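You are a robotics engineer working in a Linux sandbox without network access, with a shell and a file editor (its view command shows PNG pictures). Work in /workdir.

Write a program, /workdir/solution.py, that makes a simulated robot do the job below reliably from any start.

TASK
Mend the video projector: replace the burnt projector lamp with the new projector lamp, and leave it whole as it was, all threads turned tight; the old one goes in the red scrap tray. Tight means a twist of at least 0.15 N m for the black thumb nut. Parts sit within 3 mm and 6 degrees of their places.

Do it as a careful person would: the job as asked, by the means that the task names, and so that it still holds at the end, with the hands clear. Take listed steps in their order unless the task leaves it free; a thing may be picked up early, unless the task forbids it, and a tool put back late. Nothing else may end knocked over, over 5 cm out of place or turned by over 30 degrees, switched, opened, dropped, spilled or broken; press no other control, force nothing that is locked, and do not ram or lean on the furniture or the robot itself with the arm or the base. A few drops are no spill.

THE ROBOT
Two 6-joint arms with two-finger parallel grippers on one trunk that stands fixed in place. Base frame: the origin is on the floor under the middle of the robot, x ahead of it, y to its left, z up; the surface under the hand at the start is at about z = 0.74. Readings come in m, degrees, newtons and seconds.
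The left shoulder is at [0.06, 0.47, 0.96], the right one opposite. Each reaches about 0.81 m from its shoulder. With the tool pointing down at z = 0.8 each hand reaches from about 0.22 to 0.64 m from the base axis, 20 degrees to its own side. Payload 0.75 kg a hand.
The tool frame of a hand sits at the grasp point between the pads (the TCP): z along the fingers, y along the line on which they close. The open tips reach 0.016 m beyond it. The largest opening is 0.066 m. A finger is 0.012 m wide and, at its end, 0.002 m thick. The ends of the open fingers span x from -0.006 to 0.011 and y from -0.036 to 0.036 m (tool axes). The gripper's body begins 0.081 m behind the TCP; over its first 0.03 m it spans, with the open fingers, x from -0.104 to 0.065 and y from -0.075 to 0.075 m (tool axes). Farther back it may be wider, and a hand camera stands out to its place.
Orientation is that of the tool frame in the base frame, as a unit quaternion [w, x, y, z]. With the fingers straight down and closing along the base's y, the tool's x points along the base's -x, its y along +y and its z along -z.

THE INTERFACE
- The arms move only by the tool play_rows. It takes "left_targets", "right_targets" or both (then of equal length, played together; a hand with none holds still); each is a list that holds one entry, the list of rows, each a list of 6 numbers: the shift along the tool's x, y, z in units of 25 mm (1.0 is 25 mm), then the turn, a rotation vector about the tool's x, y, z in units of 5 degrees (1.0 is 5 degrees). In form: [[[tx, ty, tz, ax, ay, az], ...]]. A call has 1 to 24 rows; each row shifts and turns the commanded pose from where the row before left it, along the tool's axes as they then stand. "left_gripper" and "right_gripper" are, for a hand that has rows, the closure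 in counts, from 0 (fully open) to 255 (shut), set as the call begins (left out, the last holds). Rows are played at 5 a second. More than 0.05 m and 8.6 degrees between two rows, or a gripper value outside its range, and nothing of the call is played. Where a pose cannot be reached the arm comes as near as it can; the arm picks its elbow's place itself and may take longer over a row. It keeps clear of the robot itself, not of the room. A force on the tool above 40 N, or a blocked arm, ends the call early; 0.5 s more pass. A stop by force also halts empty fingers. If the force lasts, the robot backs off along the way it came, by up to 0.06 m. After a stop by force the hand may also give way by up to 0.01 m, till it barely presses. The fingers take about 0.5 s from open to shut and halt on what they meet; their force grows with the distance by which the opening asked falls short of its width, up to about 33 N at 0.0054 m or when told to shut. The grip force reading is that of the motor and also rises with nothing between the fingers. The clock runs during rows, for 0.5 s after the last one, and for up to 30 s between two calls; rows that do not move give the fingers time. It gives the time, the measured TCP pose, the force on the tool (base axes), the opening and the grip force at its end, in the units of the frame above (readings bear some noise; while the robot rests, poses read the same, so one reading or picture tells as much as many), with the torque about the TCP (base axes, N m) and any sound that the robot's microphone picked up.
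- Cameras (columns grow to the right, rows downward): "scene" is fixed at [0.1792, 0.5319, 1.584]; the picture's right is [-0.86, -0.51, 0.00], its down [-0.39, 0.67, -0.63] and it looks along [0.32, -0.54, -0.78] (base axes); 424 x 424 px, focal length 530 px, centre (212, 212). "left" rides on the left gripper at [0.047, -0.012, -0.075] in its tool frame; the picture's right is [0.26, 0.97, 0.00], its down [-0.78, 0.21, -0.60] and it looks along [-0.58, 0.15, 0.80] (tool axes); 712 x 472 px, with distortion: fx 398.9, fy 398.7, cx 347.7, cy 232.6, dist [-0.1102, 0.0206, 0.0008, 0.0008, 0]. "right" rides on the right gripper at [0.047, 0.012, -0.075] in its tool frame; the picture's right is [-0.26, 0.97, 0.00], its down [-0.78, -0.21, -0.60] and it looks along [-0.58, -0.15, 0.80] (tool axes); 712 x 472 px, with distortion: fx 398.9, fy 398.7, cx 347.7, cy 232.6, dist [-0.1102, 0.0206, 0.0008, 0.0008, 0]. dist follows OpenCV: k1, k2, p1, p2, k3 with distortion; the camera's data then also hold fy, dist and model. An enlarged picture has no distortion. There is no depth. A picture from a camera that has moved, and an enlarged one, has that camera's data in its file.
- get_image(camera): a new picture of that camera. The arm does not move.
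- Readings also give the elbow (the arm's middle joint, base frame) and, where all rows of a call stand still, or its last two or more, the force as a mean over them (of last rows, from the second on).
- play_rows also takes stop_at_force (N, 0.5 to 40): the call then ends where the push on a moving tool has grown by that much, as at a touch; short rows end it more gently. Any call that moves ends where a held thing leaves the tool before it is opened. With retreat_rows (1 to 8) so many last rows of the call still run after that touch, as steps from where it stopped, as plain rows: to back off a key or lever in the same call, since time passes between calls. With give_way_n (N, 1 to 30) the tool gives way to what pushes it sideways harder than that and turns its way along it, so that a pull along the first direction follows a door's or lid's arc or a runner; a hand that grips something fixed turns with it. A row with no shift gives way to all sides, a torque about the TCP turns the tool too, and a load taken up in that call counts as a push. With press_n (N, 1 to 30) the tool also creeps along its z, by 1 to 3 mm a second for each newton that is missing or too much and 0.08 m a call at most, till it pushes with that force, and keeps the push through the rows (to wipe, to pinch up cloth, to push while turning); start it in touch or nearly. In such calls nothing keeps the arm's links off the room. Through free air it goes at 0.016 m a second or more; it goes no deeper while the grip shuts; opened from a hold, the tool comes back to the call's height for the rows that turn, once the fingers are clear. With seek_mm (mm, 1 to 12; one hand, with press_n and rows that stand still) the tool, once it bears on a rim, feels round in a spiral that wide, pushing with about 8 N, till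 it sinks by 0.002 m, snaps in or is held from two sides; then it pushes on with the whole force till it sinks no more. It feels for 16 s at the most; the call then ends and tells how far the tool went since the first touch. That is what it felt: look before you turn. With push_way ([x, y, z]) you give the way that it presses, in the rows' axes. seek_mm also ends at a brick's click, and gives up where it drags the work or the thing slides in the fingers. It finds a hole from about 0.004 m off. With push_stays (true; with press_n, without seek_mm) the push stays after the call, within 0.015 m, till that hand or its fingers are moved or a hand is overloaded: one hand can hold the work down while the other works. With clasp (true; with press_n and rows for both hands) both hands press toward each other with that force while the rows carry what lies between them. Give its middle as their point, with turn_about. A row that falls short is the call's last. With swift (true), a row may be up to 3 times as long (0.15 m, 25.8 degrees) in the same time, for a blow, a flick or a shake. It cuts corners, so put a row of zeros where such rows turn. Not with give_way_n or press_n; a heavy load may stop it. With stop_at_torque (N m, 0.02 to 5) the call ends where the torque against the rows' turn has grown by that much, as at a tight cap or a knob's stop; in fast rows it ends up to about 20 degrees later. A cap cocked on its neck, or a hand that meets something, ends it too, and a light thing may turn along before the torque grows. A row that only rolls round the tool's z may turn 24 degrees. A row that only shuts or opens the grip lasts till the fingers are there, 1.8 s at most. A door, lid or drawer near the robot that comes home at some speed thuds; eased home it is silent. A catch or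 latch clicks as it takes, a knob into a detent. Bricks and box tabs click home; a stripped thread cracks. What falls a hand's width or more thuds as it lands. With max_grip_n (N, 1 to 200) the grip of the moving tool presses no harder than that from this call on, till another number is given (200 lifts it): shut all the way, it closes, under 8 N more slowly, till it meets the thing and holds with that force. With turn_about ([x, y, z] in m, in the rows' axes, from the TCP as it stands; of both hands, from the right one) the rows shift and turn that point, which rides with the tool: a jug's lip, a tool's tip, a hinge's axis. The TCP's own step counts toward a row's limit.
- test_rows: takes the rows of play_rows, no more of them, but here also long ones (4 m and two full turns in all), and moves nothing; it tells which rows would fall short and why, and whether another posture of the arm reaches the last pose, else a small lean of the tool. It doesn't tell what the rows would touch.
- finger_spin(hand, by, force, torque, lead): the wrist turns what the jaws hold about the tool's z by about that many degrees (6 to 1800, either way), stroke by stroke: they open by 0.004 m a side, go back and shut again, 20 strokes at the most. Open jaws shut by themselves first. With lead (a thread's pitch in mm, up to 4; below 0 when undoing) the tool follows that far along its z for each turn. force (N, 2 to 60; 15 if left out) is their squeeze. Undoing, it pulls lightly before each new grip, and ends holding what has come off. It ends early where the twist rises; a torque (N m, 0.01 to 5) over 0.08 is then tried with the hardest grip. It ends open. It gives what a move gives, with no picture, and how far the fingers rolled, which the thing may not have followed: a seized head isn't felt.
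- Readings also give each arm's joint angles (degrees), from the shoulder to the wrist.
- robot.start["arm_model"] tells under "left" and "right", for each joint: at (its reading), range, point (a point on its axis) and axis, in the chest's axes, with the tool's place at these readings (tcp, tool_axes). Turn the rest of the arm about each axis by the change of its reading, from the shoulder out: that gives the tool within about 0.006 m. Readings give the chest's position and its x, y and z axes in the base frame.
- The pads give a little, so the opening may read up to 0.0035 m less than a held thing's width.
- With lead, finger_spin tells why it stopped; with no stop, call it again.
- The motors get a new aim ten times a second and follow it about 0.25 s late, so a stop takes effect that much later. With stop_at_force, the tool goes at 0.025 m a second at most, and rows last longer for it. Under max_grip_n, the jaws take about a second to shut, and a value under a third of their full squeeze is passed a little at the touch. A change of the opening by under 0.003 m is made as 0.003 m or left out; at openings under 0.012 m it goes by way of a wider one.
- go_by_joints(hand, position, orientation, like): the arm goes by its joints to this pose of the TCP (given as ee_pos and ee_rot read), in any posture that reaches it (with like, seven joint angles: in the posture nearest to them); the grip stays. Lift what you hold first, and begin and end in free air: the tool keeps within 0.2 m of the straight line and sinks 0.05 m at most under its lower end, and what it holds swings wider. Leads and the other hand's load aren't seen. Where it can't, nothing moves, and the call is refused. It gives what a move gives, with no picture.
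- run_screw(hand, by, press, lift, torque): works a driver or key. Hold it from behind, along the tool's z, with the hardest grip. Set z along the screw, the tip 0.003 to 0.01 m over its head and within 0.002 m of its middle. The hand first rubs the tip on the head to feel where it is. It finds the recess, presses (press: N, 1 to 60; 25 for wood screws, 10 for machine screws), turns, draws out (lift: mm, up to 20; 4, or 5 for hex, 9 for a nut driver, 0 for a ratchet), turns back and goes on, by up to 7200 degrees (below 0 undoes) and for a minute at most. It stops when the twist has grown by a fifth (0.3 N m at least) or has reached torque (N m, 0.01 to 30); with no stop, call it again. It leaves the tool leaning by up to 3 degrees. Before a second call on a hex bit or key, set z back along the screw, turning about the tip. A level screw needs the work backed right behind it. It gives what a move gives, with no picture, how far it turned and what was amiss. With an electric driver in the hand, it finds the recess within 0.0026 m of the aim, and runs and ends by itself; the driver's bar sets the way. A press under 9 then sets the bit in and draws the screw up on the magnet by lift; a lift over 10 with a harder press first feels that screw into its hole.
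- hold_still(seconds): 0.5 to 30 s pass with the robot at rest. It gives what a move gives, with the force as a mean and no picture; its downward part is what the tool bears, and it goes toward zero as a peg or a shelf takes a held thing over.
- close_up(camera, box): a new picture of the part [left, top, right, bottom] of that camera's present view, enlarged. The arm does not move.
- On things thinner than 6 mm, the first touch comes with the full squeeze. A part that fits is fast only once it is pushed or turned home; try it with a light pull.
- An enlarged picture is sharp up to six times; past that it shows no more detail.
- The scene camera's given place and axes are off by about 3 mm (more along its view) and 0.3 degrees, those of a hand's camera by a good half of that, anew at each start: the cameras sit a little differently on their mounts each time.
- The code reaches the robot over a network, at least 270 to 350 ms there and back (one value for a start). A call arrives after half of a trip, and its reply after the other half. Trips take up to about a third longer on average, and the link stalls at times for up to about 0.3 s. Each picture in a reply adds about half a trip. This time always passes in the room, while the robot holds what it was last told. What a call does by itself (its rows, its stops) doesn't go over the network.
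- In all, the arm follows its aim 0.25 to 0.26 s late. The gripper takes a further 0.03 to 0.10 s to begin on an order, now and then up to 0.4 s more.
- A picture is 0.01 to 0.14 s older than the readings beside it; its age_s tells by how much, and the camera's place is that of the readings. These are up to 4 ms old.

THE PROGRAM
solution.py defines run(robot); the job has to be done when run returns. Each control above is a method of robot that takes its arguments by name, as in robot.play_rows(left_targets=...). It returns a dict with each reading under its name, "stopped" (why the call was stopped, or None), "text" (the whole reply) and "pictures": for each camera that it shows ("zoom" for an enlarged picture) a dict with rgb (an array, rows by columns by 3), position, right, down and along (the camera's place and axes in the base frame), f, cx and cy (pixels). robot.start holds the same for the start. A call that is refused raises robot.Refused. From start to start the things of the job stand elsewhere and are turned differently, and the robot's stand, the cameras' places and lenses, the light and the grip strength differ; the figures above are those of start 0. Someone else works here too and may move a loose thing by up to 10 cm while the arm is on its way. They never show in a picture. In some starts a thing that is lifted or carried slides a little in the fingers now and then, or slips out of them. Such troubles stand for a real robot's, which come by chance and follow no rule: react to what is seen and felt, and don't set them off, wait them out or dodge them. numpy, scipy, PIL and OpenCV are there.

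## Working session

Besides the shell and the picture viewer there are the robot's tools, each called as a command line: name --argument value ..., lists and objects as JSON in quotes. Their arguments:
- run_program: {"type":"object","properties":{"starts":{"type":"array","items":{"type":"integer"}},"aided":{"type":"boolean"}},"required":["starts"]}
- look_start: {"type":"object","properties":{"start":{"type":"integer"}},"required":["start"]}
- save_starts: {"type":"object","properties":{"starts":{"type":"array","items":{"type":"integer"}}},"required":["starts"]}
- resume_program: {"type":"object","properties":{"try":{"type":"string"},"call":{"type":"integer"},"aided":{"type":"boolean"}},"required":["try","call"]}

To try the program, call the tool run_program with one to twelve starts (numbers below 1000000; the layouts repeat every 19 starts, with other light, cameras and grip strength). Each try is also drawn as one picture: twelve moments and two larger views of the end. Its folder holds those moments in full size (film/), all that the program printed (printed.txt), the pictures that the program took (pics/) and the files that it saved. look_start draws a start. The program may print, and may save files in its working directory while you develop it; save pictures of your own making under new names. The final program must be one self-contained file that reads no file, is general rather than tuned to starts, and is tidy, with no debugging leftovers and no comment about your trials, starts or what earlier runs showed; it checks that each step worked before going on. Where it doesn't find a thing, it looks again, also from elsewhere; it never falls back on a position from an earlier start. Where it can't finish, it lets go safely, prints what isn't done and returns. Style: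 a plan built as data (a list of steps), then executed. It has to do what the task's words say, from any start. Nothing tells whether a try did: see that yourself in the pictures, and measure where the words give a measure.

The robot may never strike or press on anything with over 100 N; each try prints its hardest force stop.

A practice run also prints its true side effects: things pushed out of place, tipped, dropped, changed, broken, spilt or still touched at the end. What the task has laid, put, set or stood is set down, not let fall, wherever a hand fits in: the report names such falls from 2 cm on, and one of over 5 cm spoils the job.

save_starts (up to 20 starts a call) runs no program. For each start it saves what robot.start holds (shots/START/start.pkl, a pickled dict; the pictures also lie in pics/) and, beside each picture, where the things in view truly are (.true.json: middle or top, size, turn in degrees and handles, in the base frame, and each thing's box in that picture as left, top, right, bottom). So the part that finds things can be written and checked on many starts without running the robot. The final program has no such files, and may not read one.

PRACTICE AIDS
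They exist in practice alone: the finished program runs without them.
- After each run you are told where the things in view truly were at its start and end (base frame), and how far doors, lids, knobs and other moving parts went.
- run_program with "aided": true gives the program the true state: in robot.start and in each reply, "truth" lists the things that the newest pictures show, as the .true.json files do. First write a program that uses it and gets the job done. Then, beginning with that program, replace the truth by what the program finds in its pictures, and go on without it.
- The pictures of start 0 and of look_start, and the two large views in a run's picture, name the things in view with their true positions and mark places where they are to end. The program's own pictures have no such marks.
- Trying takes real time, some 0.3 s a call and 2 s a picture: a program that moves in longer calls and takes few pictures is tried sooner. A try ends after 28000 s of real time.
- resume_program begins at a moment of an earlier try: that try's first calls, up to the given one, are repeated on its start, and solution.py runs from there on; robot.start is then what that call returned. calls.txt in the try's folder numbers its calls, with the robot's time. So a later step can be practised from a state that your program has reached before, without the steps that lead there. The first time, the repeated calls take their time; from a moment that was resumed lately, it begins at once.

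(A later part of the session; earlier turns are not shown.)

```bash
cd /workdir && ls && wc -l src/* && cat src/a_math.py src/b_shapes.py
```

```text
arm0.py
build.py
bundle.py
ckblob.py
dv.py
dv2.py
dv3.py
e1.py
e2.py
e3.py
e4.py
fake.py
kin0.py
lib0.py
mont.py
pics
runs
shots
sk3.py
solution.py
src
start0
t1.py
t2.py
tmp
vis0.py
   74 src/a_math.py
   97 src/b_shapes.py
  147 src/c_vision.py
  212 src/d_arm.py
   59 src/e_things.py
  391 src/f_job.py
   69 src/z_dev.py
 1049 total
import cv2
import numpy as np
from scipy.spatial import ConvexHull
from scipy.spatial.transform import Rotation

MM = 0.001
DOWN = np.diag([-1.0, 1.0, -1.0, 1.0])


class Trouble(Exception):
    """A step did not work out."""


# ---------------------------------------------------------------- poses

def pose(position=(0, 0, 0), rotation=np.eye(3)):
    T = np.eye(4)
    T[:3, :3], T[:3, 3] = rotation, position
    return T


def twist(vector):
    """Pose from a shift and a rotation vector."""
    vector = np.asarray(vector, float)
    return pose(vector[:3], cv2.Rodrigues(vector[3:])[0])


def untwist(T):
    return np.r_[T[:3, 3], Rotation.from_matrix(T[:3, :3]).as_rotvec()]


def turn(axis, degrees):
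    return twist(np.r_[0, 0, 0, np.eye(3)["xyz".index(axis)] * np.radians(degrees)])


def up(height):
    return pose((0, 0, height))


def inverse(T):
    return pose(-T[:3, :3].T @ T[:3, 3], T[:3, :3].T)


def apply(T, points):
    return np.asarray(points) @ T[:3, :3].T + T[:3, 3]


def unit(v):
    return v / (np.linalg.norm(v, axis=-1, keepdims=True) + 1e-12)


def yaw_of(T):
    """Heading in degrees, taken from the y axis."""
    return np.degrees(np.arctan2(-T[0, 1], T[1, 1]))


def tilt_of(T):
    return np.degrees(np.arccos(np.clip(abs(T[2, 2]), 0, 1)))


def nearest_rotation(columns):
    u, _, vt = np.linalg.svd(np.array(columns, float).T)
    return u @ vt


def gap(A, B):
    """Shift and rotation vector, in base axes, that lead from pose A to pose B."""
    return np.r_[B[:3, 3] - A[:3, 3], Rotation.from_matrix(B[:3, :3] @ A[:3, :3].T).as_rotvec()]


def nudged(T, vector):
    """T shifted and turned about its own origin, in base axes."""
    return pose(T[:3, 3] + vector[:3], twist(vector)[:3, :3] @ T[:3, :3])



# ---------------------------------------------------------------- shapes (in mm, origin under the middle)

DARK, LIGHT, RED, YELLOW, EITHER = range(5)
CUES = np.float32([[-1, -1, -1], [1, 1, 1], [2, -1, -1], [1, 1, -2], [1, 1, 1]]) / 3
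Z = np.array([0.0, 0.0, 1.0])


def oblong(x0, x1, y0, y1):
    return [(x0, y0), (x1, y0), (x1, y1), (x0, y1)]


def circle(radius, x=0, y=0, sides=16):
    return [(x + radius * np.cos(a), y + radius * np.sin(a)) for a in np.arange(sides) * 2 * np.pi / sides]


def edge(a, b, inward, cue, face=Z, other=-Z, spacing=3):
    """Samples of an edge; it shows where just one of its two faces is turned to the camera."""
    count = max(1, round(np.linalg.norm(b - a) / spacing))
    return [np.r_[(a + (b - a) * (i + 0.5) / count) * MM, unit(b - a), inward, face, other, cue] for i in range(count)]


def walls(corners, z):
    """Ends and outward normal of each side of a counterclockwise polygon."""
    points = np.array([(x, y, z) for x, y in corners], float)
    return [(a, b, unit(np.cross(b - a, Z))) for a, b in zip(points, np.roll(points, -1, 0))]


def patch(corners, z, cue, spacing=3):
    """Outline of a level patch that stands out from its surroundings by the cue."""
    return [sample for a, b, out in walls(corners, z) for sample in edge(a, b, -out, cue, spacing=spacing)]


def prism(corners, bottom, top, cue):
    """Silhouette of an upright prism."""
    sides, rise, samples = walls(corners, bottom), Z * (top - bottom), []
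    for (a, b, out), (_, _, before) in zip(sides, sides[-1:] + sides):
        samples += edge(a, b, Z - out, cue, out, -Z) + edge(a + rise, b + rise, -Z - out, cue, out, Z)
        samples += edge(a, a + rise, -out - before, cue, out, before)
    return samples


def hull(points):
    return ConvexHull(np.array(points) * MM).equations


def block(corners, bottom, top):
    """A solid that hides edges, slightly shrunk so that it spares its own."""
    return hull([(x, y, z) for x, y in corners for z in (bottom, top)]) + [0, 0, 0, 0.3 * MM]


def fingers(opening):
    outline = [(8, 0, 17), (8, 3.5, 17), (-3, 0, 20), (-3, 3.5, 20), (15, 0, -20), (16, 19, -20),
               (22, 0, -45), (22, 32, -45), (-23, 0, -42), (-23, 32, -42)]
    return [hull([(x, side * (y + opening / MM / 2 - 1), z) for x, y, z in outline]) for side in (-1, 1)]


class Shape:
    """Edges to look for, solids that hide edges, the turn in degrees after which it looks the same,
    and the share of its edges that has to show."""

    def __init__(self, outlines, solids, period=360, needs=0.5):
        self.edges, self.solids, self.period, self.needs = np.vstack(outlines), solids, period, needs
        self.middle = self.edges[:, :3].mean(0)


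STUD, STUD_TOP = 56, 33
STUDS = [circle(3, 0, y) for y in (-STUD, STUD)]
HOLES = [circle(3.7, 0, y) for y in (-STUD, STUD)]
CASE = oblong(-94.8, 93.7, -84, 193.5)
BUTTONS = [circle(6.2, 48.3 + x, 140.5 + y) for x, y in ((0, 0), (18, 0), (-18, 0), (0, 19), (0, -19))]
SLOTS = [oblong(-29.9, 29.9, y - 1.5, y + 1.5) for y in (-36, -29, -22, -15, 15, 22, 29, 36)]
LID, STRIP, STRIP_GRIP = oblong(-47.8, 47.8, -72, 72), oblong(-7.8, 7.8, -63.8, 63.8), oblong(-6.9, 6.9, -19.8, 19.8)
ARROW = [(19.5, -6), (25.3, -6), (25.3, 7), (30.4, 7), (22.4, 21), (14.4, 7), (19.5, 7)]
LAMP_BODY = oblong(-35, 35, -29, 29)
LAMP_SOLIDS = [block(LAMP_BODY, 0, 52), block(oblong(-28.5, -17, -15.5, 15.5), 52, 67)]

PROJECTOR = Shape(
    [patch(CASE, 0, LIGHT, 6), patch(oblong(-39.6, 39.3, -33.3, 33.3), 0, DARK, 2),
     patch([(-30.8, 36.8), (-12.7, 36.8), (-21.7, 51.4)], 0, RED, 2), patch(oblong(-86.4, -56.6, -65, 65), 0, YELLOW),
     *(patch(button, 0, DARK) for button in BUTTONS), *(prism(stud, 0, STUD_TOP - 1, EITHER) for stud in STUDS)],
    [block(CASE, -78, 0)])
COVER = Shape(
    [patch(LID, 21, EITHER), *(patch(slot, 21, DARK, 4) for slot in SLOTS), *(patch(hole, 21, EITHER) for hole in HOLES)],
    [block(LID, 0, 21), block(oblong(-28, 28, -6, 6), 21, 36)], 180)
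BAR = Shape(
    [prism(STRIP, 0, 8.5, YELLOW), patch(STRIP_GRIP, 17.4, EITHER), *(patch(hole, 8.5, EITHER) for hole in HOLES)],
    [block(STRIP, 0, 8.5), block(STRIP_GRIP, 8.5, 17.4)], 180)
NUT = Shape([prism(circle(12.6, sides=48), 6, 14, DARK), patch(circle(12.5, sides=24), 14, EITHER)],
            [block(circle(12), 6, 13.5)], 0)
NEW_LAMP = Shape(
    [prism(LAMP_BODY, 0, 52, DARK), patch(oblong(12.2, 32.6, -23.3, 23.3), 52, LIGHT, 2), patch(ARROW, 52, RED, 2)],
    LAMP_SOLIDS)
OLD_LAMP = Shape(
    [prism(LAMP_BODY, 0, 52, EITHER), patch(circle(9.5, 22.4, -12.5), 52, DARK), patch(ARROW, 52, RED, 2)], LAMP_SOLIDS)
TRAY = Shape([patch(oblong(-61.2, 61.2, -61.2, 61.2), 28, RED, 4)], [], 90)
```

```bash
cd /workdir && cat src/c_vision.py src/d_arm.py
```

```text
# ---------------------------------------------------------------- pictures

def sample(image, pixels):
    pixels = pixels.astype(np.float32)
    return cv2.remap(image, pixels[..., 0], pixels[..., 1], cv2.INTER_LINEAR, borderMode=cv2.BORDER_REPLICATE)


def hides(planes, eye, points):
    """Which points a convex solid hides from the eye."""
    rate = (points - eye) @ planes[:, :3].T + 1e-12
    reach = -(planes[:, :3] @ eye + planes[:, 3]) / rate
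    enters, leaves = np.where(rate < 0, reach, -np.inf).max(1), np.where(rate > 0, reach, np.inf).min(1)
    return (enters < leaves) & (enters < 1) & (leaves > 0)


def merit(fit):
    _, share, count = fit
    return share * count ** 0.3


class View:
    """A picture with its camera. Solids, given with their poses, hide what is looked for."""

    def __init__(self, picture, place=np.eye(4)):
        self.image = cv2.GaussianBlur(picture["rgb"].astype(np.float32), (0, 0), 0.8) + 14
        self.size = np.array(self.image.shape[1::-1])
        self.focal = np.array([picture["f"], picture.get("fy", picture["f"])])
        self.centre = np.array([picture["cx"], picture["cy"]])
        self.dist = np.array(picture.get("dist", np.zeros(5)), float)
        axes = nearest_rotation([picture["right"], picture["down"], picture["along"]])
        self.pose = place @ pose(picture["position"], axes)
        self.eye = self.pose[:3, 3]
        self.solids, self.maps = [], {}

    def pixels(self, points):
        local = (points - self.eye) @ self.pose[:3, :3]
        x, y = np.clip(local[..., :2] / np.maximum(local[..., 2:], 1e-3), -2, 2).T
        k1, k2, p1, p2, _ = self.dist
        r = x * x + y * y
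        k = 1 + k1 * r + k2 * r * r
        bent = [x * k + 2 * p1 * x * y + p2 * (r + 2 * x * x), y * k + p1 * (r + 2 * y * y) + 2 * p2 * x * y]
        return np.array(bent).T * self.focal + self.centre

    def ray(self, pixel):
        flat = cv2.undistortPoints(((pixel - self.centre) / self.focal).reshape(1, 1, 2), np.eye(3), self.dist)
        return self.pose[:3, :3] @ np.append(flat, 1)

    def edges(self, shape, T, margin=-4):
        """The samples of a shape at T that should show: points, pixels, inward normals and cues."""
        E, eye = shape.edges, apply(inverse(T), self.eye)
        sight = eye - E[:, :3]
        E = E[(sight * E[:, 9:12]).sum(1) * (sight * E[:, 12:15]).sum(1) < 0]
        points = apply(T, E[:, :3])
        pixels = self.pixels(points)
        shown = ((pixels > -margin) & (pixels < self.size + margin)).all(1)
        for place, solid in [(T, own) for own in shape.solids] + self.solids * (margin < 0):
            back = inverse(place)
            shown &= ~hides(solid, apply(back, self.eye), apply(back, points))
        E, points, pixels = E[shown], points[shown], pixels[shown]
        along, inward = (self.pixels(points + 1e-4 * E[:, i:i + 3] @ T[:3, :3].T) - pixels for i in (3, 6))
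        normals = unit(along[:, ::-1] * [-1, 1])
        normals *= np.where((normals * inward).sum(1) < 0, -1, 1)[:, None]
        return E[:, :3], pixels, normals, E[:, 15].astype(int)

    def evidence(self, cue, sector, stride, pad):
        """How much each pixel looks like an edge of one cue and direction."""
        if cue not in self.maps:
            level = cv2.GaussianBlur(np.log(self.image) @ CUES[cue], (0, 0), 0.5 * stride)
            self.maps[cue] = [cv2.Sobel(level, cv2.CV_32F, dx, 1 - dx)[::stride, ::stride] / 8 for dx in (1, 0)]
        if (cue, sector, pad) not in self.maps:
            gx, gy = self.maps[cue]
            strength = np.hypot(gx, gy) + 1e-6
            match = (gx * np.cos(sector * np.pi / 12) + gy * np.sin(sector * np.pi / 12)) / strength
            match = np.abs(match) if cue == EITHER else np.maximum(match, 0)
            match = (match ** 6 * strength ** 2 / (strength ** 2 + 0.025 ** 2)).astype(np.float32)
            self.maps[cue, sector, pad] = np.pad(cv2.GaussianBlur(match, (0, 0), 0.8), pad)
        return self.maps[cue, sector, pad]

    def slide(self, shape, T, radius):
        """Best place of a shape within some pixels of where T shows it: its score and its pose."""
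        stride = 2 if self.size[0] > 500 else 1
        _, pixels, normals, cues = self.edges(shape, T, radius / 2)
        if len(pixels) < 12:
            return 0, T
        pick = slice(None, None, len(pixels) // 130 + 1)
        sectors = np.round(np.arctan2(normals[:, 1], normals[:, 0]) * 12 / np.pi).astype(int) % 24
        r = int(radius / stride)
        total = np.zeros((2 * r + 1, 2 * r + 1), np.float32)
        for (u, v), cue, sector in zip(np.round(pixels[pick] / stride).astype(int) + r + 2, cues[pick], sectors[pick]):
            total += self.evidence(cue, sector, stride, 2 * r + 2)[v:v + 2 * r + 1, u:u + 2 * r + 1]
        shift = (np.array(np.unravel_index(total.argmax(), total.shape))[::-1] - r) * stride
        depth = (apply(T, shape.middle) - self.eye) @ self.pose[:3, 2]
        moved = (self.ray(pixels.mean(0) + shift) - self.ray(pixels.mean(0))) * depth
        return total.max() / len(pixels[pick]), pose(moved) @ T

    def fit(self, shape, T, expected, pivot, spread):
        """Pull the edges of a shape at T onto those in the picture.

        The pose may differ from the expected one by a spread (mm, degrees) about the pivot's axes.
        Gives the pose, and the share and the number of samples that lie on an edge.
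        """
        stiffness = np.diag(1 / np.r_[np.array(spread[:3]) * MM, np.radians(spread[3:])] ** 2)
        back = inverse(pivot) @ expected
        state = untwist(inverse(pivot) @ T @ inverse(back))
        for reach in (10, 7, 5, 4, 3, 2, 2):
            points, pixels, normals, cues = self.edges(shape, pivot @ twist(state) @ back)
            if len(points) < 12:
                return T, 0, 0
            steps = np.arange(-reach - 1, reach + 1.1, 0.5)
            profile = sample(self.image, pixels[:, None] + steps[:, None] * normals[:, None])
            slope = ((profile[:, 2:] - profile[:, :-2]) / profile.mean(1)[:, None] * CUES[cues][:, None]).sum(2)
            slope = np.where(cues[:, None] == EITHER, np.abs(slope), slope)
            peak = np.clip((slope / (1 + (steps[1:-1] / reach) ** 2)).argmax(1), 1, slope.shape[1] - 2)
            before, best, after = (slope[np.arange(len(peak)), peak + i] for i in (-1, 0, 1))
            bend = np.minimum(before - 2 * best + after, -1e-9)
            offset = steps[peak + 1] + np.clip(0.25 * (before - after) / bend, -0.5, 0.5)
            found = (best > 0.03) & (best >= before) & (best >= after)
            J = np.array([((self.pixels(apply(pivot @ twist(state + 1e-5 * axis) @ back, points)) - pixels)
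                           * normals).sum(1) / 1e-5 for axis in np.eye(6)]).T
            change = np.zeros(6)
            for _ in range(6):
                weight = 0.5 * found / (1 + ((offset - J @ change) / (0.2 * reach + 0.1)) ** 2)
                change = np.linalg.solve(J.T @ (J * weight[:, None]) + stiffness, J.T @ (weight * offset) - stiffness @ state)
            state = state + change
        good = found & (np.abs(offset - J @ change) < 1.2)
        return pivot @ twist(state) @ back, good.mean(), good.sum()

    def find(self, shape, expected, pivot, spread, radius, swing, roam=0):
        """Search round the expected pose: by pixels, by degrees of heading and by metres over the table."""
        middle = apply(expected, shape.middle)
        swing = min(swing, shape.period / 2)
        yaws = np.linspace(-swing, swing, 2 * int(np.ceil(swing / (3 if swing < 20 else 6))) + 1)
        tile = np.linalg.norm(middle - self.eye) * 1.2 * radius / self.focal[0]
        offsets = np.arange(-int(roam / tile + 0.5), int(roam / tile + 0.5) + 1) * tile
        heights = (0,) if roam or spread[2] < 3 else (-7 * MM, 0, 7 * MM)
        guesses = [self.slide(shape, pose((x, y, z)) @ expected @ turn("z", yaw), radius)
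                   for x in offsets for y in offsets for z in heights for yaw in yaws]
        fits = []
        for _, T in sorted(guesses, key=lambda guess: -guess[0])[:4]:
            if roam:
                way = apply(T, shape.middle) - self.eye
                T = self.slide(shape, pose(way * (middle[2] - self.eye[2] - way[2]) / way[2]) @ T, 12)[1]
            fits.append(self.fit(shape, T, pose(*T[:3, 3][None] * [1, 1, 0] + expected[:3, 3] * Z, T[:3, :3])
                                 if roam else expected, pivot, spread))
        return max(fits, key=merit)

# ---------------------------------------------------------------- arms

JOINTS = [0, 1, 3, 4, 5, 6]
FRICTION = np.radians([0.2, 0.4, 0.35, 0.15, 0.15, 0.3])
WEIGHTLESS = np.array([1, 0, 0, 0, 0, 1], bool)
LIGHT_JOINTS = np.array([1, 0, 0, 1, 1, 1], bool)
LEVER = np.array([1, 1, 1, 0.3, 0.3, 0.3])
STRAIGHT = np.radians(26)
WRIST_LIMIT = 163


class Arm:
    """One arm. Its poses are true ones: the readings, put right by what its camera has shown.

    The joints rest short of their aim, so each aim leads the wanted angle by the joint's friction
    and by what the readings have shown to be missing.
    """

    def __init__(self, bot, side):
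        self.bot, self.side = bot, side
        start = bot.robot.start
        model = start["arm_model"][side]
        chest = pose(start["chest position"], nearest_rotation(start["chest axes"]))
        self.zero = np.radians(model["at"])[JOINTS]
        self.limits = np.radians(model["range"])[JOINTS]
        self.points = apply(chest, model["point"])[JOINTS]
        self.axes = unit(np.array(model["axis"]) @ chest[:3, :3].T)[JOINTS]
        self.tool = chest @ pose(model["tcp"], nearest_rotation(model["tool_axes"]))
        self.roll_sign = np.sign(self.axes[5] @ self.tool[:3, 2])
        self.sent, self.q = self.reading(), self.joints()
        self.home = pose((0.33, np.sign(self.points[0][1]) * 0.42, 1.02)) @ DOWN
        self.error, self.lead, self.sense = np.zeros((3, 6))
        self.sighted, self.aligned, self.load = None, False, None

    def forward(self, q):
        """Tool pose as read, and its Jacobian."""
        T, axes, points = np.eye(4), [], []
        for axis, point, angle in zip(self.axes, self.points, q - self.zero):
            axes.append(T[:3, :3] @ axis)
            points.append(apply(T, point))
            R = cv2.Rodrigues(axis * angle)[0]
            T = T @ pose(point - R @ point, R)
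        T = T @ self.tool
        return T, np.vstack([np.cross(axes, T[:3, 3] - np.array(points)).T, np.array(axes).T])

    def solve(self, T, q):
        """Joint angles near q for the read pose T; the elbow stops short of being straight."""
        q = q.copy()
        for _ in range(50):
            now, J = self.forward(q)
            J, miss = J * LEVER[:, None], gap(now, T) * LEVER
            step = np.linalg.solve(J.T @ J + 1e-7 * np.eye(6), J.T @ miss)
            if q[2] + step[2] < STRAIGHT:
                bend = max(STRAIGHT - q[2], -0.3)
                step = np.insert(np.linalg.lstsq(np.delete(J, 2, 1), miss - J[:, 2] * bend, rcond=None)[0], 2, bend)
            q += step / max(1, np.abs(step).max() / 0.3)
            if np.abs(step).max() < 1e-5:
                break
        return q

    def get(self, name):
        return self.bot.state[f"{self.side}_{name}"]

    def reading(self):
        return pose(self.get("ee_pos"), Rotation.from_quat(np.roll(self.get("ee_rot"), -1)).as_matrix())

    def joints(self):
        return self.solve(self.reading(), np.radians(self.get("joint angles"))[JOINTS])

    def at(self):
        return nudged(self.reading(), self.error)

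    def goal(self):
        return nudged(self.forward(self.q)[0], self.error)

    def joints_for(self, T, near):
        return self.solve(nudged(T, -self.error), near)

    def heading(self, point):
        """Direction of a point from the shoulder, in degrees."""
        x, y = point[:2] - self.points[0][:2]
        return np.degrees(np.arctan2(y, x))

    def strain(self, T):
        """Degrees by which the pose T takes the joints past their comfortable range, and the wrist's roll."""
        outward = turn("z", self.heading(T[:3, 3]))
        roll = (yaw_of(outward) - yaw_of(T) + 180) % 360 - 180
        q = self.joints_for(T @ turn("z", -roll), self.joints_for(pose(T[:3, 3]) @ outward @ DOWN, self.zero))
        miss = np.linalg.norm(gap(nudged(self.forward(q)[0], self.error), T @ turn("z", -roll)) * LEVER)
        room = np.degrees(np.minimum(q - self.limits[:, 0], self.limits[:, 1] - q)[:5].min())
        return max(38 - np.degrees(q[2]) + miss / MM, 8 - room, abs(roll) - WRIST_LIMIT + 8, 0), roll

    def wrist(self):
        """Roll of the wrist about the tool's z, in degrees."""
        return np.degrees(self.q[5]) * self.roll_sign

    def send(self, aims, closure=None, **options):
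        """Play commanded poses as rows; gives the reason of a stop, or None."""
        if closure is not None:
            options[f"{self.side}_gripper"] = int(closure)
        rows = []
        for aim in aims:
            step = untwist(inverse(self.sent) @ aim)
            limit = 23.95 if np.abs(step[:5]).max() < 1e-7 else 8.5
            count = int(max(np.linalg.norm(step[:3]) / 0.049, np.degrees(np.linalg.norm(step[3:])) / limit)) + 1
            for i in range(count):
                shift = twist(step * i / count)[:3, :3].T @ step[:3]
                rows.append(np.round(np.r_[shift / 0.025, np.degrees(step[3:]) / 5] / count, 6).tolist())
            self.sent = aim
        for first in range(0, len(rows), 24):
            reply = self.bot.call("play_rows", **{f"{self.side}_targets": [rows[first:first + 24]]}, **options)
            if "now the measured" in reply["text"]:
                self.sent = self.reading()
            if reply["stopped"]:
                self.q, self.sense = self.joints(), np.zeros(6)
                return reply["stopped"]
        return None

    def aim(self):
        return self.forward(self.q + self.lead + FRICTION * self.sense)[0]

    def follow(self, path, rest=0, **options):
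        """Go through a list of joint angles."""
        moving = np.ptp([self.q] + path, axis=0) > np.radians(0.3)
        self.lead[moving & WEIGHTLESS] = 0
        aims = []
        for q in path:
            self.sense = np.where(moving, np.sign(q - self.q), self.sense)
            self.q = q
            aims.append(self.aim())
        return self.send(aims + aims[-1:] * rest, **options)

    def route(self, T, step):
        """Joint angles along a straight line to T, turning the way round that the wrist allows."""
        start = self.goal()
        shift = T[:3, 3] - start[:3, 3]
        short = (yaw_of(T) - yaw_of(start) + 180) % 360 - 180
        for swing in (short, short - 360 * np.sign(short)):
            rest = gap(start, turn("z", -swing) @ T)[3:]
            angle = np.hypot(swing, np.degrees(np.linalg.norm(rest)))
            count = int(np.ceil(max(np.linalg.norm(shift) / step, angle / 7, 1)))
            path = [self.q]
            for t in np.arange(1, count + 1) / count:
                R = (turn("z", swing * t) @ nudged(start, np.r_[0, 0, 0, rest * t]))[:3, :3]
                path.append(self.joints_for(pose(start[:3, 3] + shift * t, R), path[-1]))
            if abs(np.degrees(path[-1][5])) < WRIST_LIMIT + 14:
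                break
        return path[1:]

    def move(self, T, step=0.03, **options):
        """Move through free air."""
        stopped = self.follow(self.route(T, step), **options)
        if stopped:
            raise Trouble(f"the {self.side} arm was {stopped}")

    def correct(self, T, point, whole):
        """Lead the joints by what is missing to T: all of them, or the wrist alone for a point's place in plan."""
        now, q = self.at(), self.joints()
        missing = self.q - q
        if not whole:
            J = self.forward(q)[1]
            J[:3] += np.cross(J[3:].T, now[:3, :3] @ point).T
            miss = np.r_[(apply(T, point) - apply(now, point))[:2], gap(now, T)[5]]
            missing = np.r_[0, 0, 0, np.linalg.solve(J[[0, 1, 5], 3:], miss)]
        self.sense = np.where(LIGHT_JOINTS & (np.abs(missing) > np.radians(0.08)), np.sign(missing), self.sense)
        self.lead = np.clip(self.lead + 0.8 * missing, -0.07, 0.07)

    def settle(self, T, within=1.5 * MM, height=3 * MM, point=np.zeros(3), tries=6):
        """Move to T and correct until a point that rides with the tool is there."""
        for attempt in range(tries):
            miss, turned = apply(T, point) - apply(self.at(), point), np.degrees(gap(self.at(), T)[3:])
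            aside, upright = np.linalg.norm(miss[:2]), abs(miss[2]) < height and np.linalg.norm(turned[:2]) < 1.5
            if upright and aside < within and abs(turned[2]) < within / MM:
                return True
            if attempt == 0 and np.linalg.norm(gap(self.goal(), T) * LEVER) > 1 * MM:
                self.move(T, 0.008, rest=1)
            else:
                self.correct(T, point, not upright or aside > 3.5 * MM)
                self.send([self.aim()] * 2)
        return False

    def sink(self, T, point=np.zeros(3), guided=0.0, beyond=0.0):
        """Lower the tool step by step to T, or beyond, keeping a point over its place while it is higher than
        where something guides it. Gives the height over T at which it came to rest."""
        stalled = 0
        while True:
            height = self.at()[2, 3] - T[2, 3]
            if height < 1.2 * MM - beyond or stalled > 5.5 * MM:
                return height
            if height > guided and not stalled:
                self.correct(T, point, False)
            to_go = height - guided if height > guided - 3 * MM else height
            step = min(max(0.6 * to_go, 3 * MM), 15 * MM, height + beyond + 0.5 * MM)
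            if self.follow(self.route(up(-step) @ self.goal(), 3 * MM), rest=1):
                return self.at()[2, 3] - T[2, 3]
            progress = height - (self.at()[2, 3] - T[2, 3])
            stalled = stalled + step - progress if progress < 0.3 * step else 0

    def relax(self):
        """Stop pressing down: the present height becomes the wanted one."""
        self.q = self.joints_for(up(max(self.at()[2, 3] - self.goal()[2, 3], 0)) @ self.goal(), self.q)

    def roll(self, degrees, wait=1, rate=23.9, **options):
        """Turn about the tool's z alone, after some still rows for the fingers."""
        start, count = self.aim(), int(np.ceil(abs(degrees) / rate))
        aims = [start] * wait + [start @ turn("z", degrees * (i + 1) / count) for i in range(count)]
        self.q = self.q + np.r_[np.zeros(5), np.radians(degrees) * self.roll_sign]
        return self.send(aims, **options)

    def fingers(self, closure, rows=4, **options):
        return self.send([self.aim()] * rows, closure, **options)
```

```bash
cd /workdir && cat src/e_things.py src/f_job.py
```

```text
# ---------------------------------------------------------------- things

BOARD, CASE_TOP = 0.752, 0.830
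CLEAR_HEIGHT = CASE_TOP + 56 * MM
FINGERTIP = 17 * MM
HOVER = 45 * MM
PITCH, THREAD = 1 * MM, 6 * MM
STROKE = 2 * WRIST_LIMIT
MOST_LEAN = 15


def at_mm(x, y, z=0):
    return pose(np.array([x, y, z]) * MM)


class Thing:
    """A thing of the job. It rides on a base (another thing, a hand or None for the room).

    room: its ground plan and height; grip: the tool's pose on it; width, closure and force: what the fingers
    span, how far they close beforehand and how hard they hold; seat: its place in the projector;
    entry: the height over the seat from which it is guided; spots: where each hand likes to lay it aside.
    """

    def __init__(self, name, shape, room, grip=None, width=0, closure=100, force=200, seat=None, entry=0, spots=None):
        self.name, self.shape, self.room, self.grip, self.seat, self.spots = name, shape, room, grip, seat, spots
        self.width, self.closure, self.force, self.entry = width * MM, closure, force, entry * MM
        self.base, self.local = None, None

    def at(self):
        return self.local if self.base is None else self.base.at() @ self.local

    def put(self, base, T):
        self.base, self.local = base, T if base is None else inverse(base.at()) @ T

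    def ground(self, T, margin=0.0):
        x0, x1, y0, y1, _ = self.room
        corners = oblong(x0 - margin, x1 + margin, y0 - margin, y1 + margin)
        return apply(T, np.c_[corners, np.zeros(4)] * MM)[:, :2].astype(np.float32)


def make_things():
    lamp = dict(room=(-35, 35, -29, 29, 67), grip=at_mm(-22.7, 0, 71) @ DOWN @ turn("z", 90), width=11.5,
                seat=at_mm(0, 0, -52), entry=52, spots={"right": (-165, 0), "left": (-165, 100)})
    nut = dict(shape=NUT, room=(-25, 25, -25, 25, 14), grip=at_mm(0, 0, 20) @ DOWN, width=25, closure=115, force=25,
               entry=6, spots={"right": (-180, -165), "left": (-180, 180)})
    things = [
        Thing("projector", PROJECTOR, (-111, 95, -85, 195, 111)),
        Thing("tray", TRAY, (-62, 62, -62, 62, 28)),
        Thing("old lamp", OLD_LAMP, **lamp),
        Thing("new lamp", NEW_LAMP, **lamp),
        Thing("bar", BAR, (-10, 10, -64, 64, 18), at_mm(0, 0, 26) @ DOWN, width=39.6, closure=50,
              seat=at_mm(0, 0), entry=STUD_TOP, spots={"right": (-165, -30), "left": (-165, 30)}),
        Thing("cover", COVER, (-48, 48, -72, 72, 36), at_mm(0, 0, 40.5) @ DOWN, width=12,
              seat=at_mm(0, 0), entry=STUD_TOP - 18, spots={"right": (-90, -180), "left": (-150, 285)}),
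        Thing("right nut", seat=at_mm(0, -STUD, 21), **nut),
        Thing("left nut", seat=at_mm(0, STUD, 21), **nut)]
    return {thing.name: thing for thing in things}


# ---------------------------------------------------------------- the job

class Job:
    def __init__(self, robot):
        self.robot, self.state = robot, dict(robot.start)
        self.arms = [Arm(self, "right"), Arm(self, "left")]
        self.things = make_things()
        self.projector, self.cover, self.tray = (self.things[name] for name in ("projector", "cover", "tray"))
        self.board = None

    def call(self, name, **arguments):
        reply = getattr(self.robot, name)(**arguments)
        self.state.update(reply)
        return reply

    # ------------------------------------------------------------ seeing

    def shoot(self, camera):
        self.picture = self.call("get_image", camera=camera)["pictures"][camera]

    def view(self, arm, thing):
        """The last picture, with all that may hide a thing in it."""
        view = View(self.picture, arm.at() @ inverse(arm.reading()))
        view.solids = [(arm.at(), finger) for finger in fingers(arm.get("grip_width"))]
        for other in self.things.values():
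            if other is not thing and other.local is not None:
                view.solids += [(other.at(), solid) for solid in other.shape.solids]
        return view

    def sight(self, arm, thing, roam=0.0):
        """Find a standing thing in the last picture. Its height and level tell the hand's error, the rest its place."""
        hand, expected, view = arm.at(), thing.at(), self.view(arm, thing)
        pivot = pose(hand[:3, 3])
        way = 0.45 if arm.sighted is None else min(0.45, np.linalg.norm(gap(arm.sighted, hand) * LEVER ** 2))
        upright = (1 + 15 * way, 0.5 + 12 * way, 0.5 + 12 * way)
        near = view.find(thing.shape, expected, pivot, (3 + 60 * way, 3 + 60 * way, *upright, 1 + 20 * way), 16, 0)
        far = view.find(thing.shape, expected, pivot, (50, 50, *upright, 30), 80, 180 if roam else 9, roam)
        seen, share, count = far if merit(far) > 1.15 * merit(near) else near
        if share < thing.shape.needs or count < 30:
            return False
        fix = twist(np.r_[0, 0, 0, np.cross(seen[:3, 2], Z)])
        fix = pivot @ fix @ inverse(pivot)
        fix = up(expected[2, 3] - (fix @ seen)[2, 3]) @ fix
        if not arm.aligned and self.projector in (thing, thing.base):
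            fix, arm.aligned = expected @ inverse(seen), True
        arm.error = gap(arm.reading(), fix @ hand)
        if thing.shape.period and not roam:
            arm.sighted = arm.at()
        seen = pose((fix @ seen)[:3, 3]) @ turn("z", yaw_of(fix @ seen))
        if thing.base is None:
            thing.local = seen
        else:
            thing.base.local = seen @ inverse(thing.local)
        return True

    def sight_load(self, arm):
        """Find in the last picture how the held thing sits in the fingers."""
        thing, view = arm.load, self.view(arm, arm.load)
        seen, share, count = view.find(thing.shape, thing.at(), arm.at(), (4, 1, 4, 2, 5, 2), 24, 0)
        if share < 0.8 * thing.shape.needs or count < 20:
            return False
        thing.put(arm, seen)
        return True

    def stands(self, arm, thing, T):
        """How a thing stands in the last picture, seen from the place T; None if it isn't near."""
        seen, share, count = self.view(arm, thing).find(thing.shape, T, T, (3, 3, 4, 3, 3, 4), 24, 0)
        return untwist(inverse(T) @ seen) if share > 0.8 * thing.shape.needs and count >= 20 else None

    def landmark(self, thing):
        """What to look at for a thing's place."""
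        if thing.base is not self.projector:
            return thing
        return self.cover if self.cover.base is self.projector else self.projector

    def search(self, arm, thing):
        """Look for a thing from several places above where it was thought to be."""
        middle = thing.at()[:3, 3]
        for back, swing in ((0.08, 0), (0.18, 0), (0.0, 0), (0.1, 18), (0.1, -18)):
            distance = np.clip(np.linalg.norm(middle[:2] - arm.points[0][:2]) - back, 0.24, 0.48)
            outward = pose(arm.points[0] * [1, 1, 0]) @ turn("z", arm.heading(middle) + swing)
            self.travel(arm, outward @ pose((distance, 0, 1.0)) @ DOWN)
            self.shoot(arm.side)
            if self.sight(arm, thing, roam=0.13):
                return
        raise Trouble(f"the {thing.name} is not to be seen")

    # ------------------------------------------------------------ planning

    def facing(self, arm, thing, T):
        """A round thing's pose turned away from the shoulder; any other as it is."""
        return T if thing.shape.period else pose(T[:3, 3]) @ turn("z", arm.heading(T[:3, 3]))

    def reaches(self, arm, thing, grip, place):
        """Roll of the wrist with which an arm holds a thing at a place and above it; None if it can't."""
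        T = self.facing(arm, thing, place) @ grip
        for lift in (max(HOVER, CLEAR_HEIGHT - place[2, 3]), 0):
            strain, roll = arm.strain(up(lift) @ T)
            if strain > 0.1:
                return None
        return roll

    def choose_grip(self, thing, places, arms=None):
        """The hand and the grip, leaning as little as may be, that serve at all the places; None if there is none."""
        options = []
        for arm in arms or self.arms:
            distance = max(np.linalg.norm(place[:2, 3] - arm.points[0][:2]) for place in places)
            for flip in (0, 180) if thing.shape.period else (0,):
                for lean in sorted(range(-MOST_LEAN, MOST_LEAN + 1, 3), key=abs) if distance < 0.75 else ():
                    grip = thing.grip @ turn("z", flip) @ up(10 * MM) @ turn("y", lean) @ up(-10 * MM)
                    rolls = [self.reaches(arm, thing, grip, place) for place in places]
                    if None not in rolls:
                        options.append((abs(lean) + np.abs(rolls).max() / 25 + 20 * distance, arm, grip))
                        break
        return min(options, key=lambda option: option[0])[1:] if options else None

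    def free_spot(self, thing, side, usable):
        """The usable place on the board that is clear of all things and nearest to a hand's liking."""
        others = [other for other in self.things.values() if other is not thing and other.base is None]
        x0, _, y0, y1, height = thing.room
        spots = [(x, y) for x in range(-180, -59, 15) for y in range(-180, 301, 15)
                 if x + x0 > -210 and y + y0 > -260 and y + y1 < 360]
        for spot in sorted(spots, key=lambda spot: np.linalg.norm(np.subtract(spot, thing.spots[side]))):
            T = self.board @ at_mm(*spot)
            margins = [40 if other.room[4] > height + 40 and height < 20 else 15 for other in others]
            if not any(cv2.intersectConvexConvex(thing.ground(T, margin), other.ground(other.at()))[0] > 0
                       for other, margin in zip(others, margins)) and usable(T):
                return T
        raise Trouble(f"there is no room to lay the {thing.name} down")

    # ------------------------------------------------------------ moving

    def travel(self, arm, T):
        """Go to T over the top of all things, with the other arm out of the way."""
        for other in self.arms:
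            if other is not arm and np.linalg.norm(other.goal()[:3, 3] - other.home[:3, 3]) > 0.04:
                self.go_over(other, other.home)
        self.go_over(arm, T)

    def go_over(self, arm, T):
        start = arm.goal()
        if np.linalg.norm(gap(start, T)[[0, 1, 5]] * LEVER[[0, 1, 5]] ** 2) > 0.03:
            safe = CLEAR_HEIGHT + (arm.at()[2, 3] - arm.load.at()[2, 3] if arm.load else FINGERTIP)
            if arm.at()[2, 3] < safe - 6 * MM:
                arm.settle(up(safe - start[2, 3]) @ start, 10 * MM, 8 * MM, tries=3)
            if T[2, 3] < safe:
                arm.move(up(safe - T[2, 3]) @ T)
        arm.move(T, 0.025)
        self.check_load(arm)

    def check_load(self, arm):
        thing = arm.load
        if thing and not self.spans(arm, thing):
            T = thing.at()
            thing.put(None, pose((*T[:2, 3], BOARD)) @ turn("z", yaw_of(T)))
            arm.load = None
            raise Trouble(f"the {thing.name} has left the fingers")

    def spans(self, arm, thing):
        return -5 * MM < arm.get("grip_width") - thing.width < 3 * MM

    def hover(self, arm, landmark, target):
        """Go to a pose, given as a function, that depends on a landmark, and look until the two agree."""
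        for _ in range(4):
            self.travel(arm, target())
            self.shoot(arm.side)
            if not self.sight(arm, landmark):
                return False
            if np.linalg.norm(gap(arm.goal(), target()) * LEVER) < 10 * MM:
                break
        return True

    def approach(self, thing, choose):
        """Bring an open hand over a thing, wherever it has got to; gives the hand and its grip."""
        for _ in range(3):
            arm, grip = choose()
            landmark = self.landmark(thing)
            if self.hover(arm, landmark, lambda: up(HOVER) @ self.facing(arm, thing, thing.at()) @ grip):
                return arm, grip
            self.search(arm, landmark)
        raise Trouble(f"the {thing.name} can't be made out from above")

    def straddle(self, arm, thing, T):
        """Lower the fingers on either side of a thing."""
        arm.move(up(20 * MM) @ T, 0.008, closure=thing.closure, rest=1)
        arm.settle(up(20 * MM) @ T, 2 * MM, 4 * MM)
        if arm.sink(T) > 3.5 * MM:
            self.rise(arm)
            raise Trouble(f"the fingers don't get down at the {thing.name}")

    def rise(self, arm):
        arm.move(up(arm.at()[2, 3] + HOVER + 5 * MM - arm.goal()[2, 3]) @ arm.goal(), 0.012)
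        arm.fingers(0, 2)

    def pick(self, thing, choose):
        arm, grip = self.approach(thing, choose)
        T = self.facing(arm, thing, thing.at())
        self.straddle(arm, thing, T @ grip)
        arm.fingers(255, 6, max_grip_n=thing.force)
        if not self.spans(arm, thing):
            arm.fingers(thing.closure)
            self.rise(arm)
            raise Trouble(f"the fingers have missed the {thing.name}")
        lift = 14 * MM + thing.entry * (thing.base is self.projector)
        arm.load, thing.base, thing.local = thing, arm, inverse(grip)
        arm.settle(up(lift) @ T @ grip, 10 * MM, 8 * MM, tries=3)
        self.check_load(arm)
        self.shoot(arm.side)
        self.sight_load(arm)

    def holding(self, arm, T):
        """The hand's pose that brings its load to T."""
        return self.facing(arm, arm.load, T) @ inverse(arm.load.local)

    def let_go(self, arm, base, T):
        thing, arm.load = arm.load, None
        arm.relax()
        arm.fingers(thing.closure)
        thing.put(base, self.facing(arm, thing, T) if base is None else T)
        self.rise(arm)

    def set_down(self, arm, T, rim=0.0):
        """Set the load down on a level surface, over a rim of some height."""
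        thing = arm.load
        self.travel(arm, up(rim + 25 * MM) @ self.holding(arm, T))
        self.shoot(arm.side)
        self.sight_load(arm)
        arm.settle(up(rim + 18 * MM) @ self.holding(arm, T), 3 * MM, 6 * MM)
        height = arm.sink(self.holding(arm, T), beyond=8 * MM)
        self.check_load(arm)
        if height > 9 * MM:
            raise Trouble(f"something is under the {thing.name}")
        self.let_go(arm, None, T)

    def insert(self, arm, seat):
        """Lower the load into its seat in the projector, trying again where it catches."""
        thing, projector = arm.load, self.projector
        landmark = self.cover if self.cover.base is projector else projector

        def target(height):
            return up(height) @ self.holding(arm, projector.at() @ seat)

        above = max(thing.entry + 25 * MM, CLEAR_HEIGHT - (projector.at() @ seat)[2, 3])
        if not self.hover(arm, landmark, lambda: target(above)):
            self.search(arm, landmark)
            self.hover(arm, landmark, lambda: target(above))
        self.sight_load(arm)
        for attempt in range(12):
            arm.settle(target(thing.entry + 10 * MM), 3 * MM, 3 * MM)
            self.check_load(arm)
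            self.shoot(arm.side)
            self.sight_load(arm)
            self.sight(arm, landmark)
            aside = turn("z", 137.5 * attempt) @ pose((0.45 * MM * np.sqrt(max(attempt - 1, 0)), 0, 0))
            point = apply(thing.local, Z * (thing.entry - STUD_TOP * MM) * -(thing is self.cover))
            shift = pose(aside[:3, 3])
            arm.settle(shift @ target(thing.entry + 7 * MM), 0.6 * MM, 4 * MM, point)
            height = arm.sink(shift @ target(0), point, thing.entry, 3 * MM)
            self.check_load(arm)
            if height < 3 * MM:
                return self.let_go(arm, projector, projector.at() @ seat)
            arm.move(target(thing.entry + 20 * MM), 0.008)
        raise Trouble(f"the {thing.name} doesn't go into its place")

    def bring(self, thing, goal):
        """Take a thing in a grip that serves at its goal too, by way of the board if one hand can't do both."""
        def choose():
            return self.choose_grip(thing, [thing.at(), goal]) or self.choose_grip(thing, [thing.at()])

        if thing.base not in self.arms:
            self.pick(thing, choose)
        arm = thing.base
        if self.reaches(arm, thing, inverse(thing.local), goal) is None:
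            self.set_down(arm, self.free_spot(thing, arm.side, lambda T: (
                self.reaches(arm, thing, inverse(thing.local), T) is not None and self.choose_grip(thing, [T, goal]))))
            self.pick(thing, choose)
        return thing.base

    # ------------------------------------------------------------ threads

    def reach_nut(self, nut, way):
        """Put the open fingers round a nut on its stud, with the wrist wound up for a stroke."""
        arm, grip = self.approach(nut, lambda: self.choose_grip(nut, [nut.at()]))
        arm.roll(-way * WRIST_LIMIT - arm.wrist())
        self.straddle(arm, nut, self.on_nut(arm, nut, grip))
        return arm, grip

    def on_nut(self, arm, nut, grip):
        T = self.facing(arm, nut, nut.at()) @ grip
        return T @ turn("z", np.degrees(untwist(inverse(T) @ arm.goal())[5]))

    def stroke(self, arm, nut, grip, way, **options):
        """Turn a nut as far as the wrist goes; gives the degrees that it turned and the reason of a stop."""
        if abs(way * WRIST_LIMIT + arm.wrist()) > 15:
            arm.roll(-way * WRIST_LIMIT - arm.wrist(), wait=2, closure=nut.closure)
        self.shoot(arm.side)
        self.sight(arm, self.cover)
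        arm.settle(self.on_nut(arm, nut, grip), 1.6 * MM, 2.5 * MM, point=Z * 10 * MM)
        start = arm.wrist()
        stopped = arm.roll(way * WRIST_LIMIT - start, wait=5, closure=255, max_grip_n=nut.force, **options)
        if not self.spans(arm, nut):
            arm.fingers(nut.closure)
            self.rise(arm)
            raise Trouble(f"the fingers have lost the {nut.name}")
        turned = arm.wrist() - start
        rise = np.clip(nut.local[2, 3] - nut.seat[2, 3] - turned / 360 * PITCH, 0, THREAD)
        nut.local = up(rise) @ nut.seat
        return turned, stopped

    # ------------------------------------------------------------ steps

    def survey(self):
        right, left = self.arms
        for arm in self.arms:
            arm.move(arm.home, closure=0)
        self.shoot("scene")
        guess = pose((0.46, -0.03, CASE_TOP))
        whole = Shape([PROJECTOR.edges, COVER.edges], COVER.solids)
        T, share, _ = View(self.picture).find(whole, guess, guess, (100, 100, 1, 0.3, 0.3, 30), 40, 36, 0.2)
        self.projector.put(None, pose((*T[:2, 3], CASE_TOP)) @ turn("z", yaw_of(T)) if share > 0.35 else guess)
        for name in ("old lamp", "bar", "cover", "right nut", "left nut"):
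            self.things[name].base, self.things[name].local = self.projector, self.things[name].seat
        if share <= 0.35:
            right.aligned = True
            self.search(right, self.cover)
        self.board = up(BOARD - CASE_TOP) @ self.projector.at()
        for arm, thing, place in ((left, self.things["new lamp"], at_mm(30, 280)), (right, self.tray, at_mm(40, -190))):
            thing.put(None, self.board @ place)
            self.search(arm, thing)

    def undo(self, nut):
        arm, grip = self.reach_nut(nut, -1)
        turned = 0
        while -turned < 360 * (THREAD / PITCH + 0.9):
            turned += self.stroke(arm, nut, grip, -1)[0]
        arm.fingers(nut.closure)
        self.rise(arm)

    def lay_aside(self, thing):
        if thing.base not in self.arms:
            self.pick(thing, lambda: self.choose_grip(thing, [thing.at()]))
        arm = thing.base
        self.set_down(arm, self.free_spot(
            thing, arm.side, lambda T: self.reaches(arm, thing, inverse(thing.local), T) is not None))

    def scrap(self, thing):
        def goal():
            return pose(self.tray.at()[:3, 3] + Z * 4 * MM, self.board[:3, :3])

        arm = self.bring(thing, goal())
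        if not self.hover(arm, self.tray, lambda: up(CLEAR_HEIGHT - BOARD) @ self.holding(arm, goal())):
            self.search(arm, self.tray)
        self.set_down(arm, goal(), rim=24 * MM)

    def fit(self, thing):
        seat = thing.seat if thing.shape.period else up(THREAD) @ thing.seat
        self.insert(self.bring(thing, self.projector.at() @ seat), seat)

    def tighten(self, nut):
        arm, grip = self.reach_nut(nut, 1)
        turned = 0
        while turned < 360 * (THREAD / PITCH + 3):
            slow = turned + STROKE > 360 * (THREAD / PITCH - 0.5)
            more, stopped = self.stroke(arm, nut, grip, 1, rate=8 if slow else 23.9, stop_at_torque=0.2)
            turned += more
            if stopped:
                break
        arm.fingers(nut.closure)
        self.rise(arm)

    def withdraw(self):
        for arm in self.arms:
            self.go_over(arm, arm.home)


PLAN = [
    ("survey",),
    ("undo", "right nut"), ("lay_aside", "right nut"),
    ("undo", "left nut"), ("lay_aside", "left nut"),
    ("lay_aside", "cover"),
    ("lay_aside", "bar"),
    ("scrap", "old lamp"),
    ("fit", "new lamp"),
    ("fit", "bar"),
    ("fit", "cover"),
    ("fit", "right nut"), ("tighten", "right nut"),
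    ("fit", "left nut"), ("tighten", "left nut"),
    ("withdraw",),
]
```

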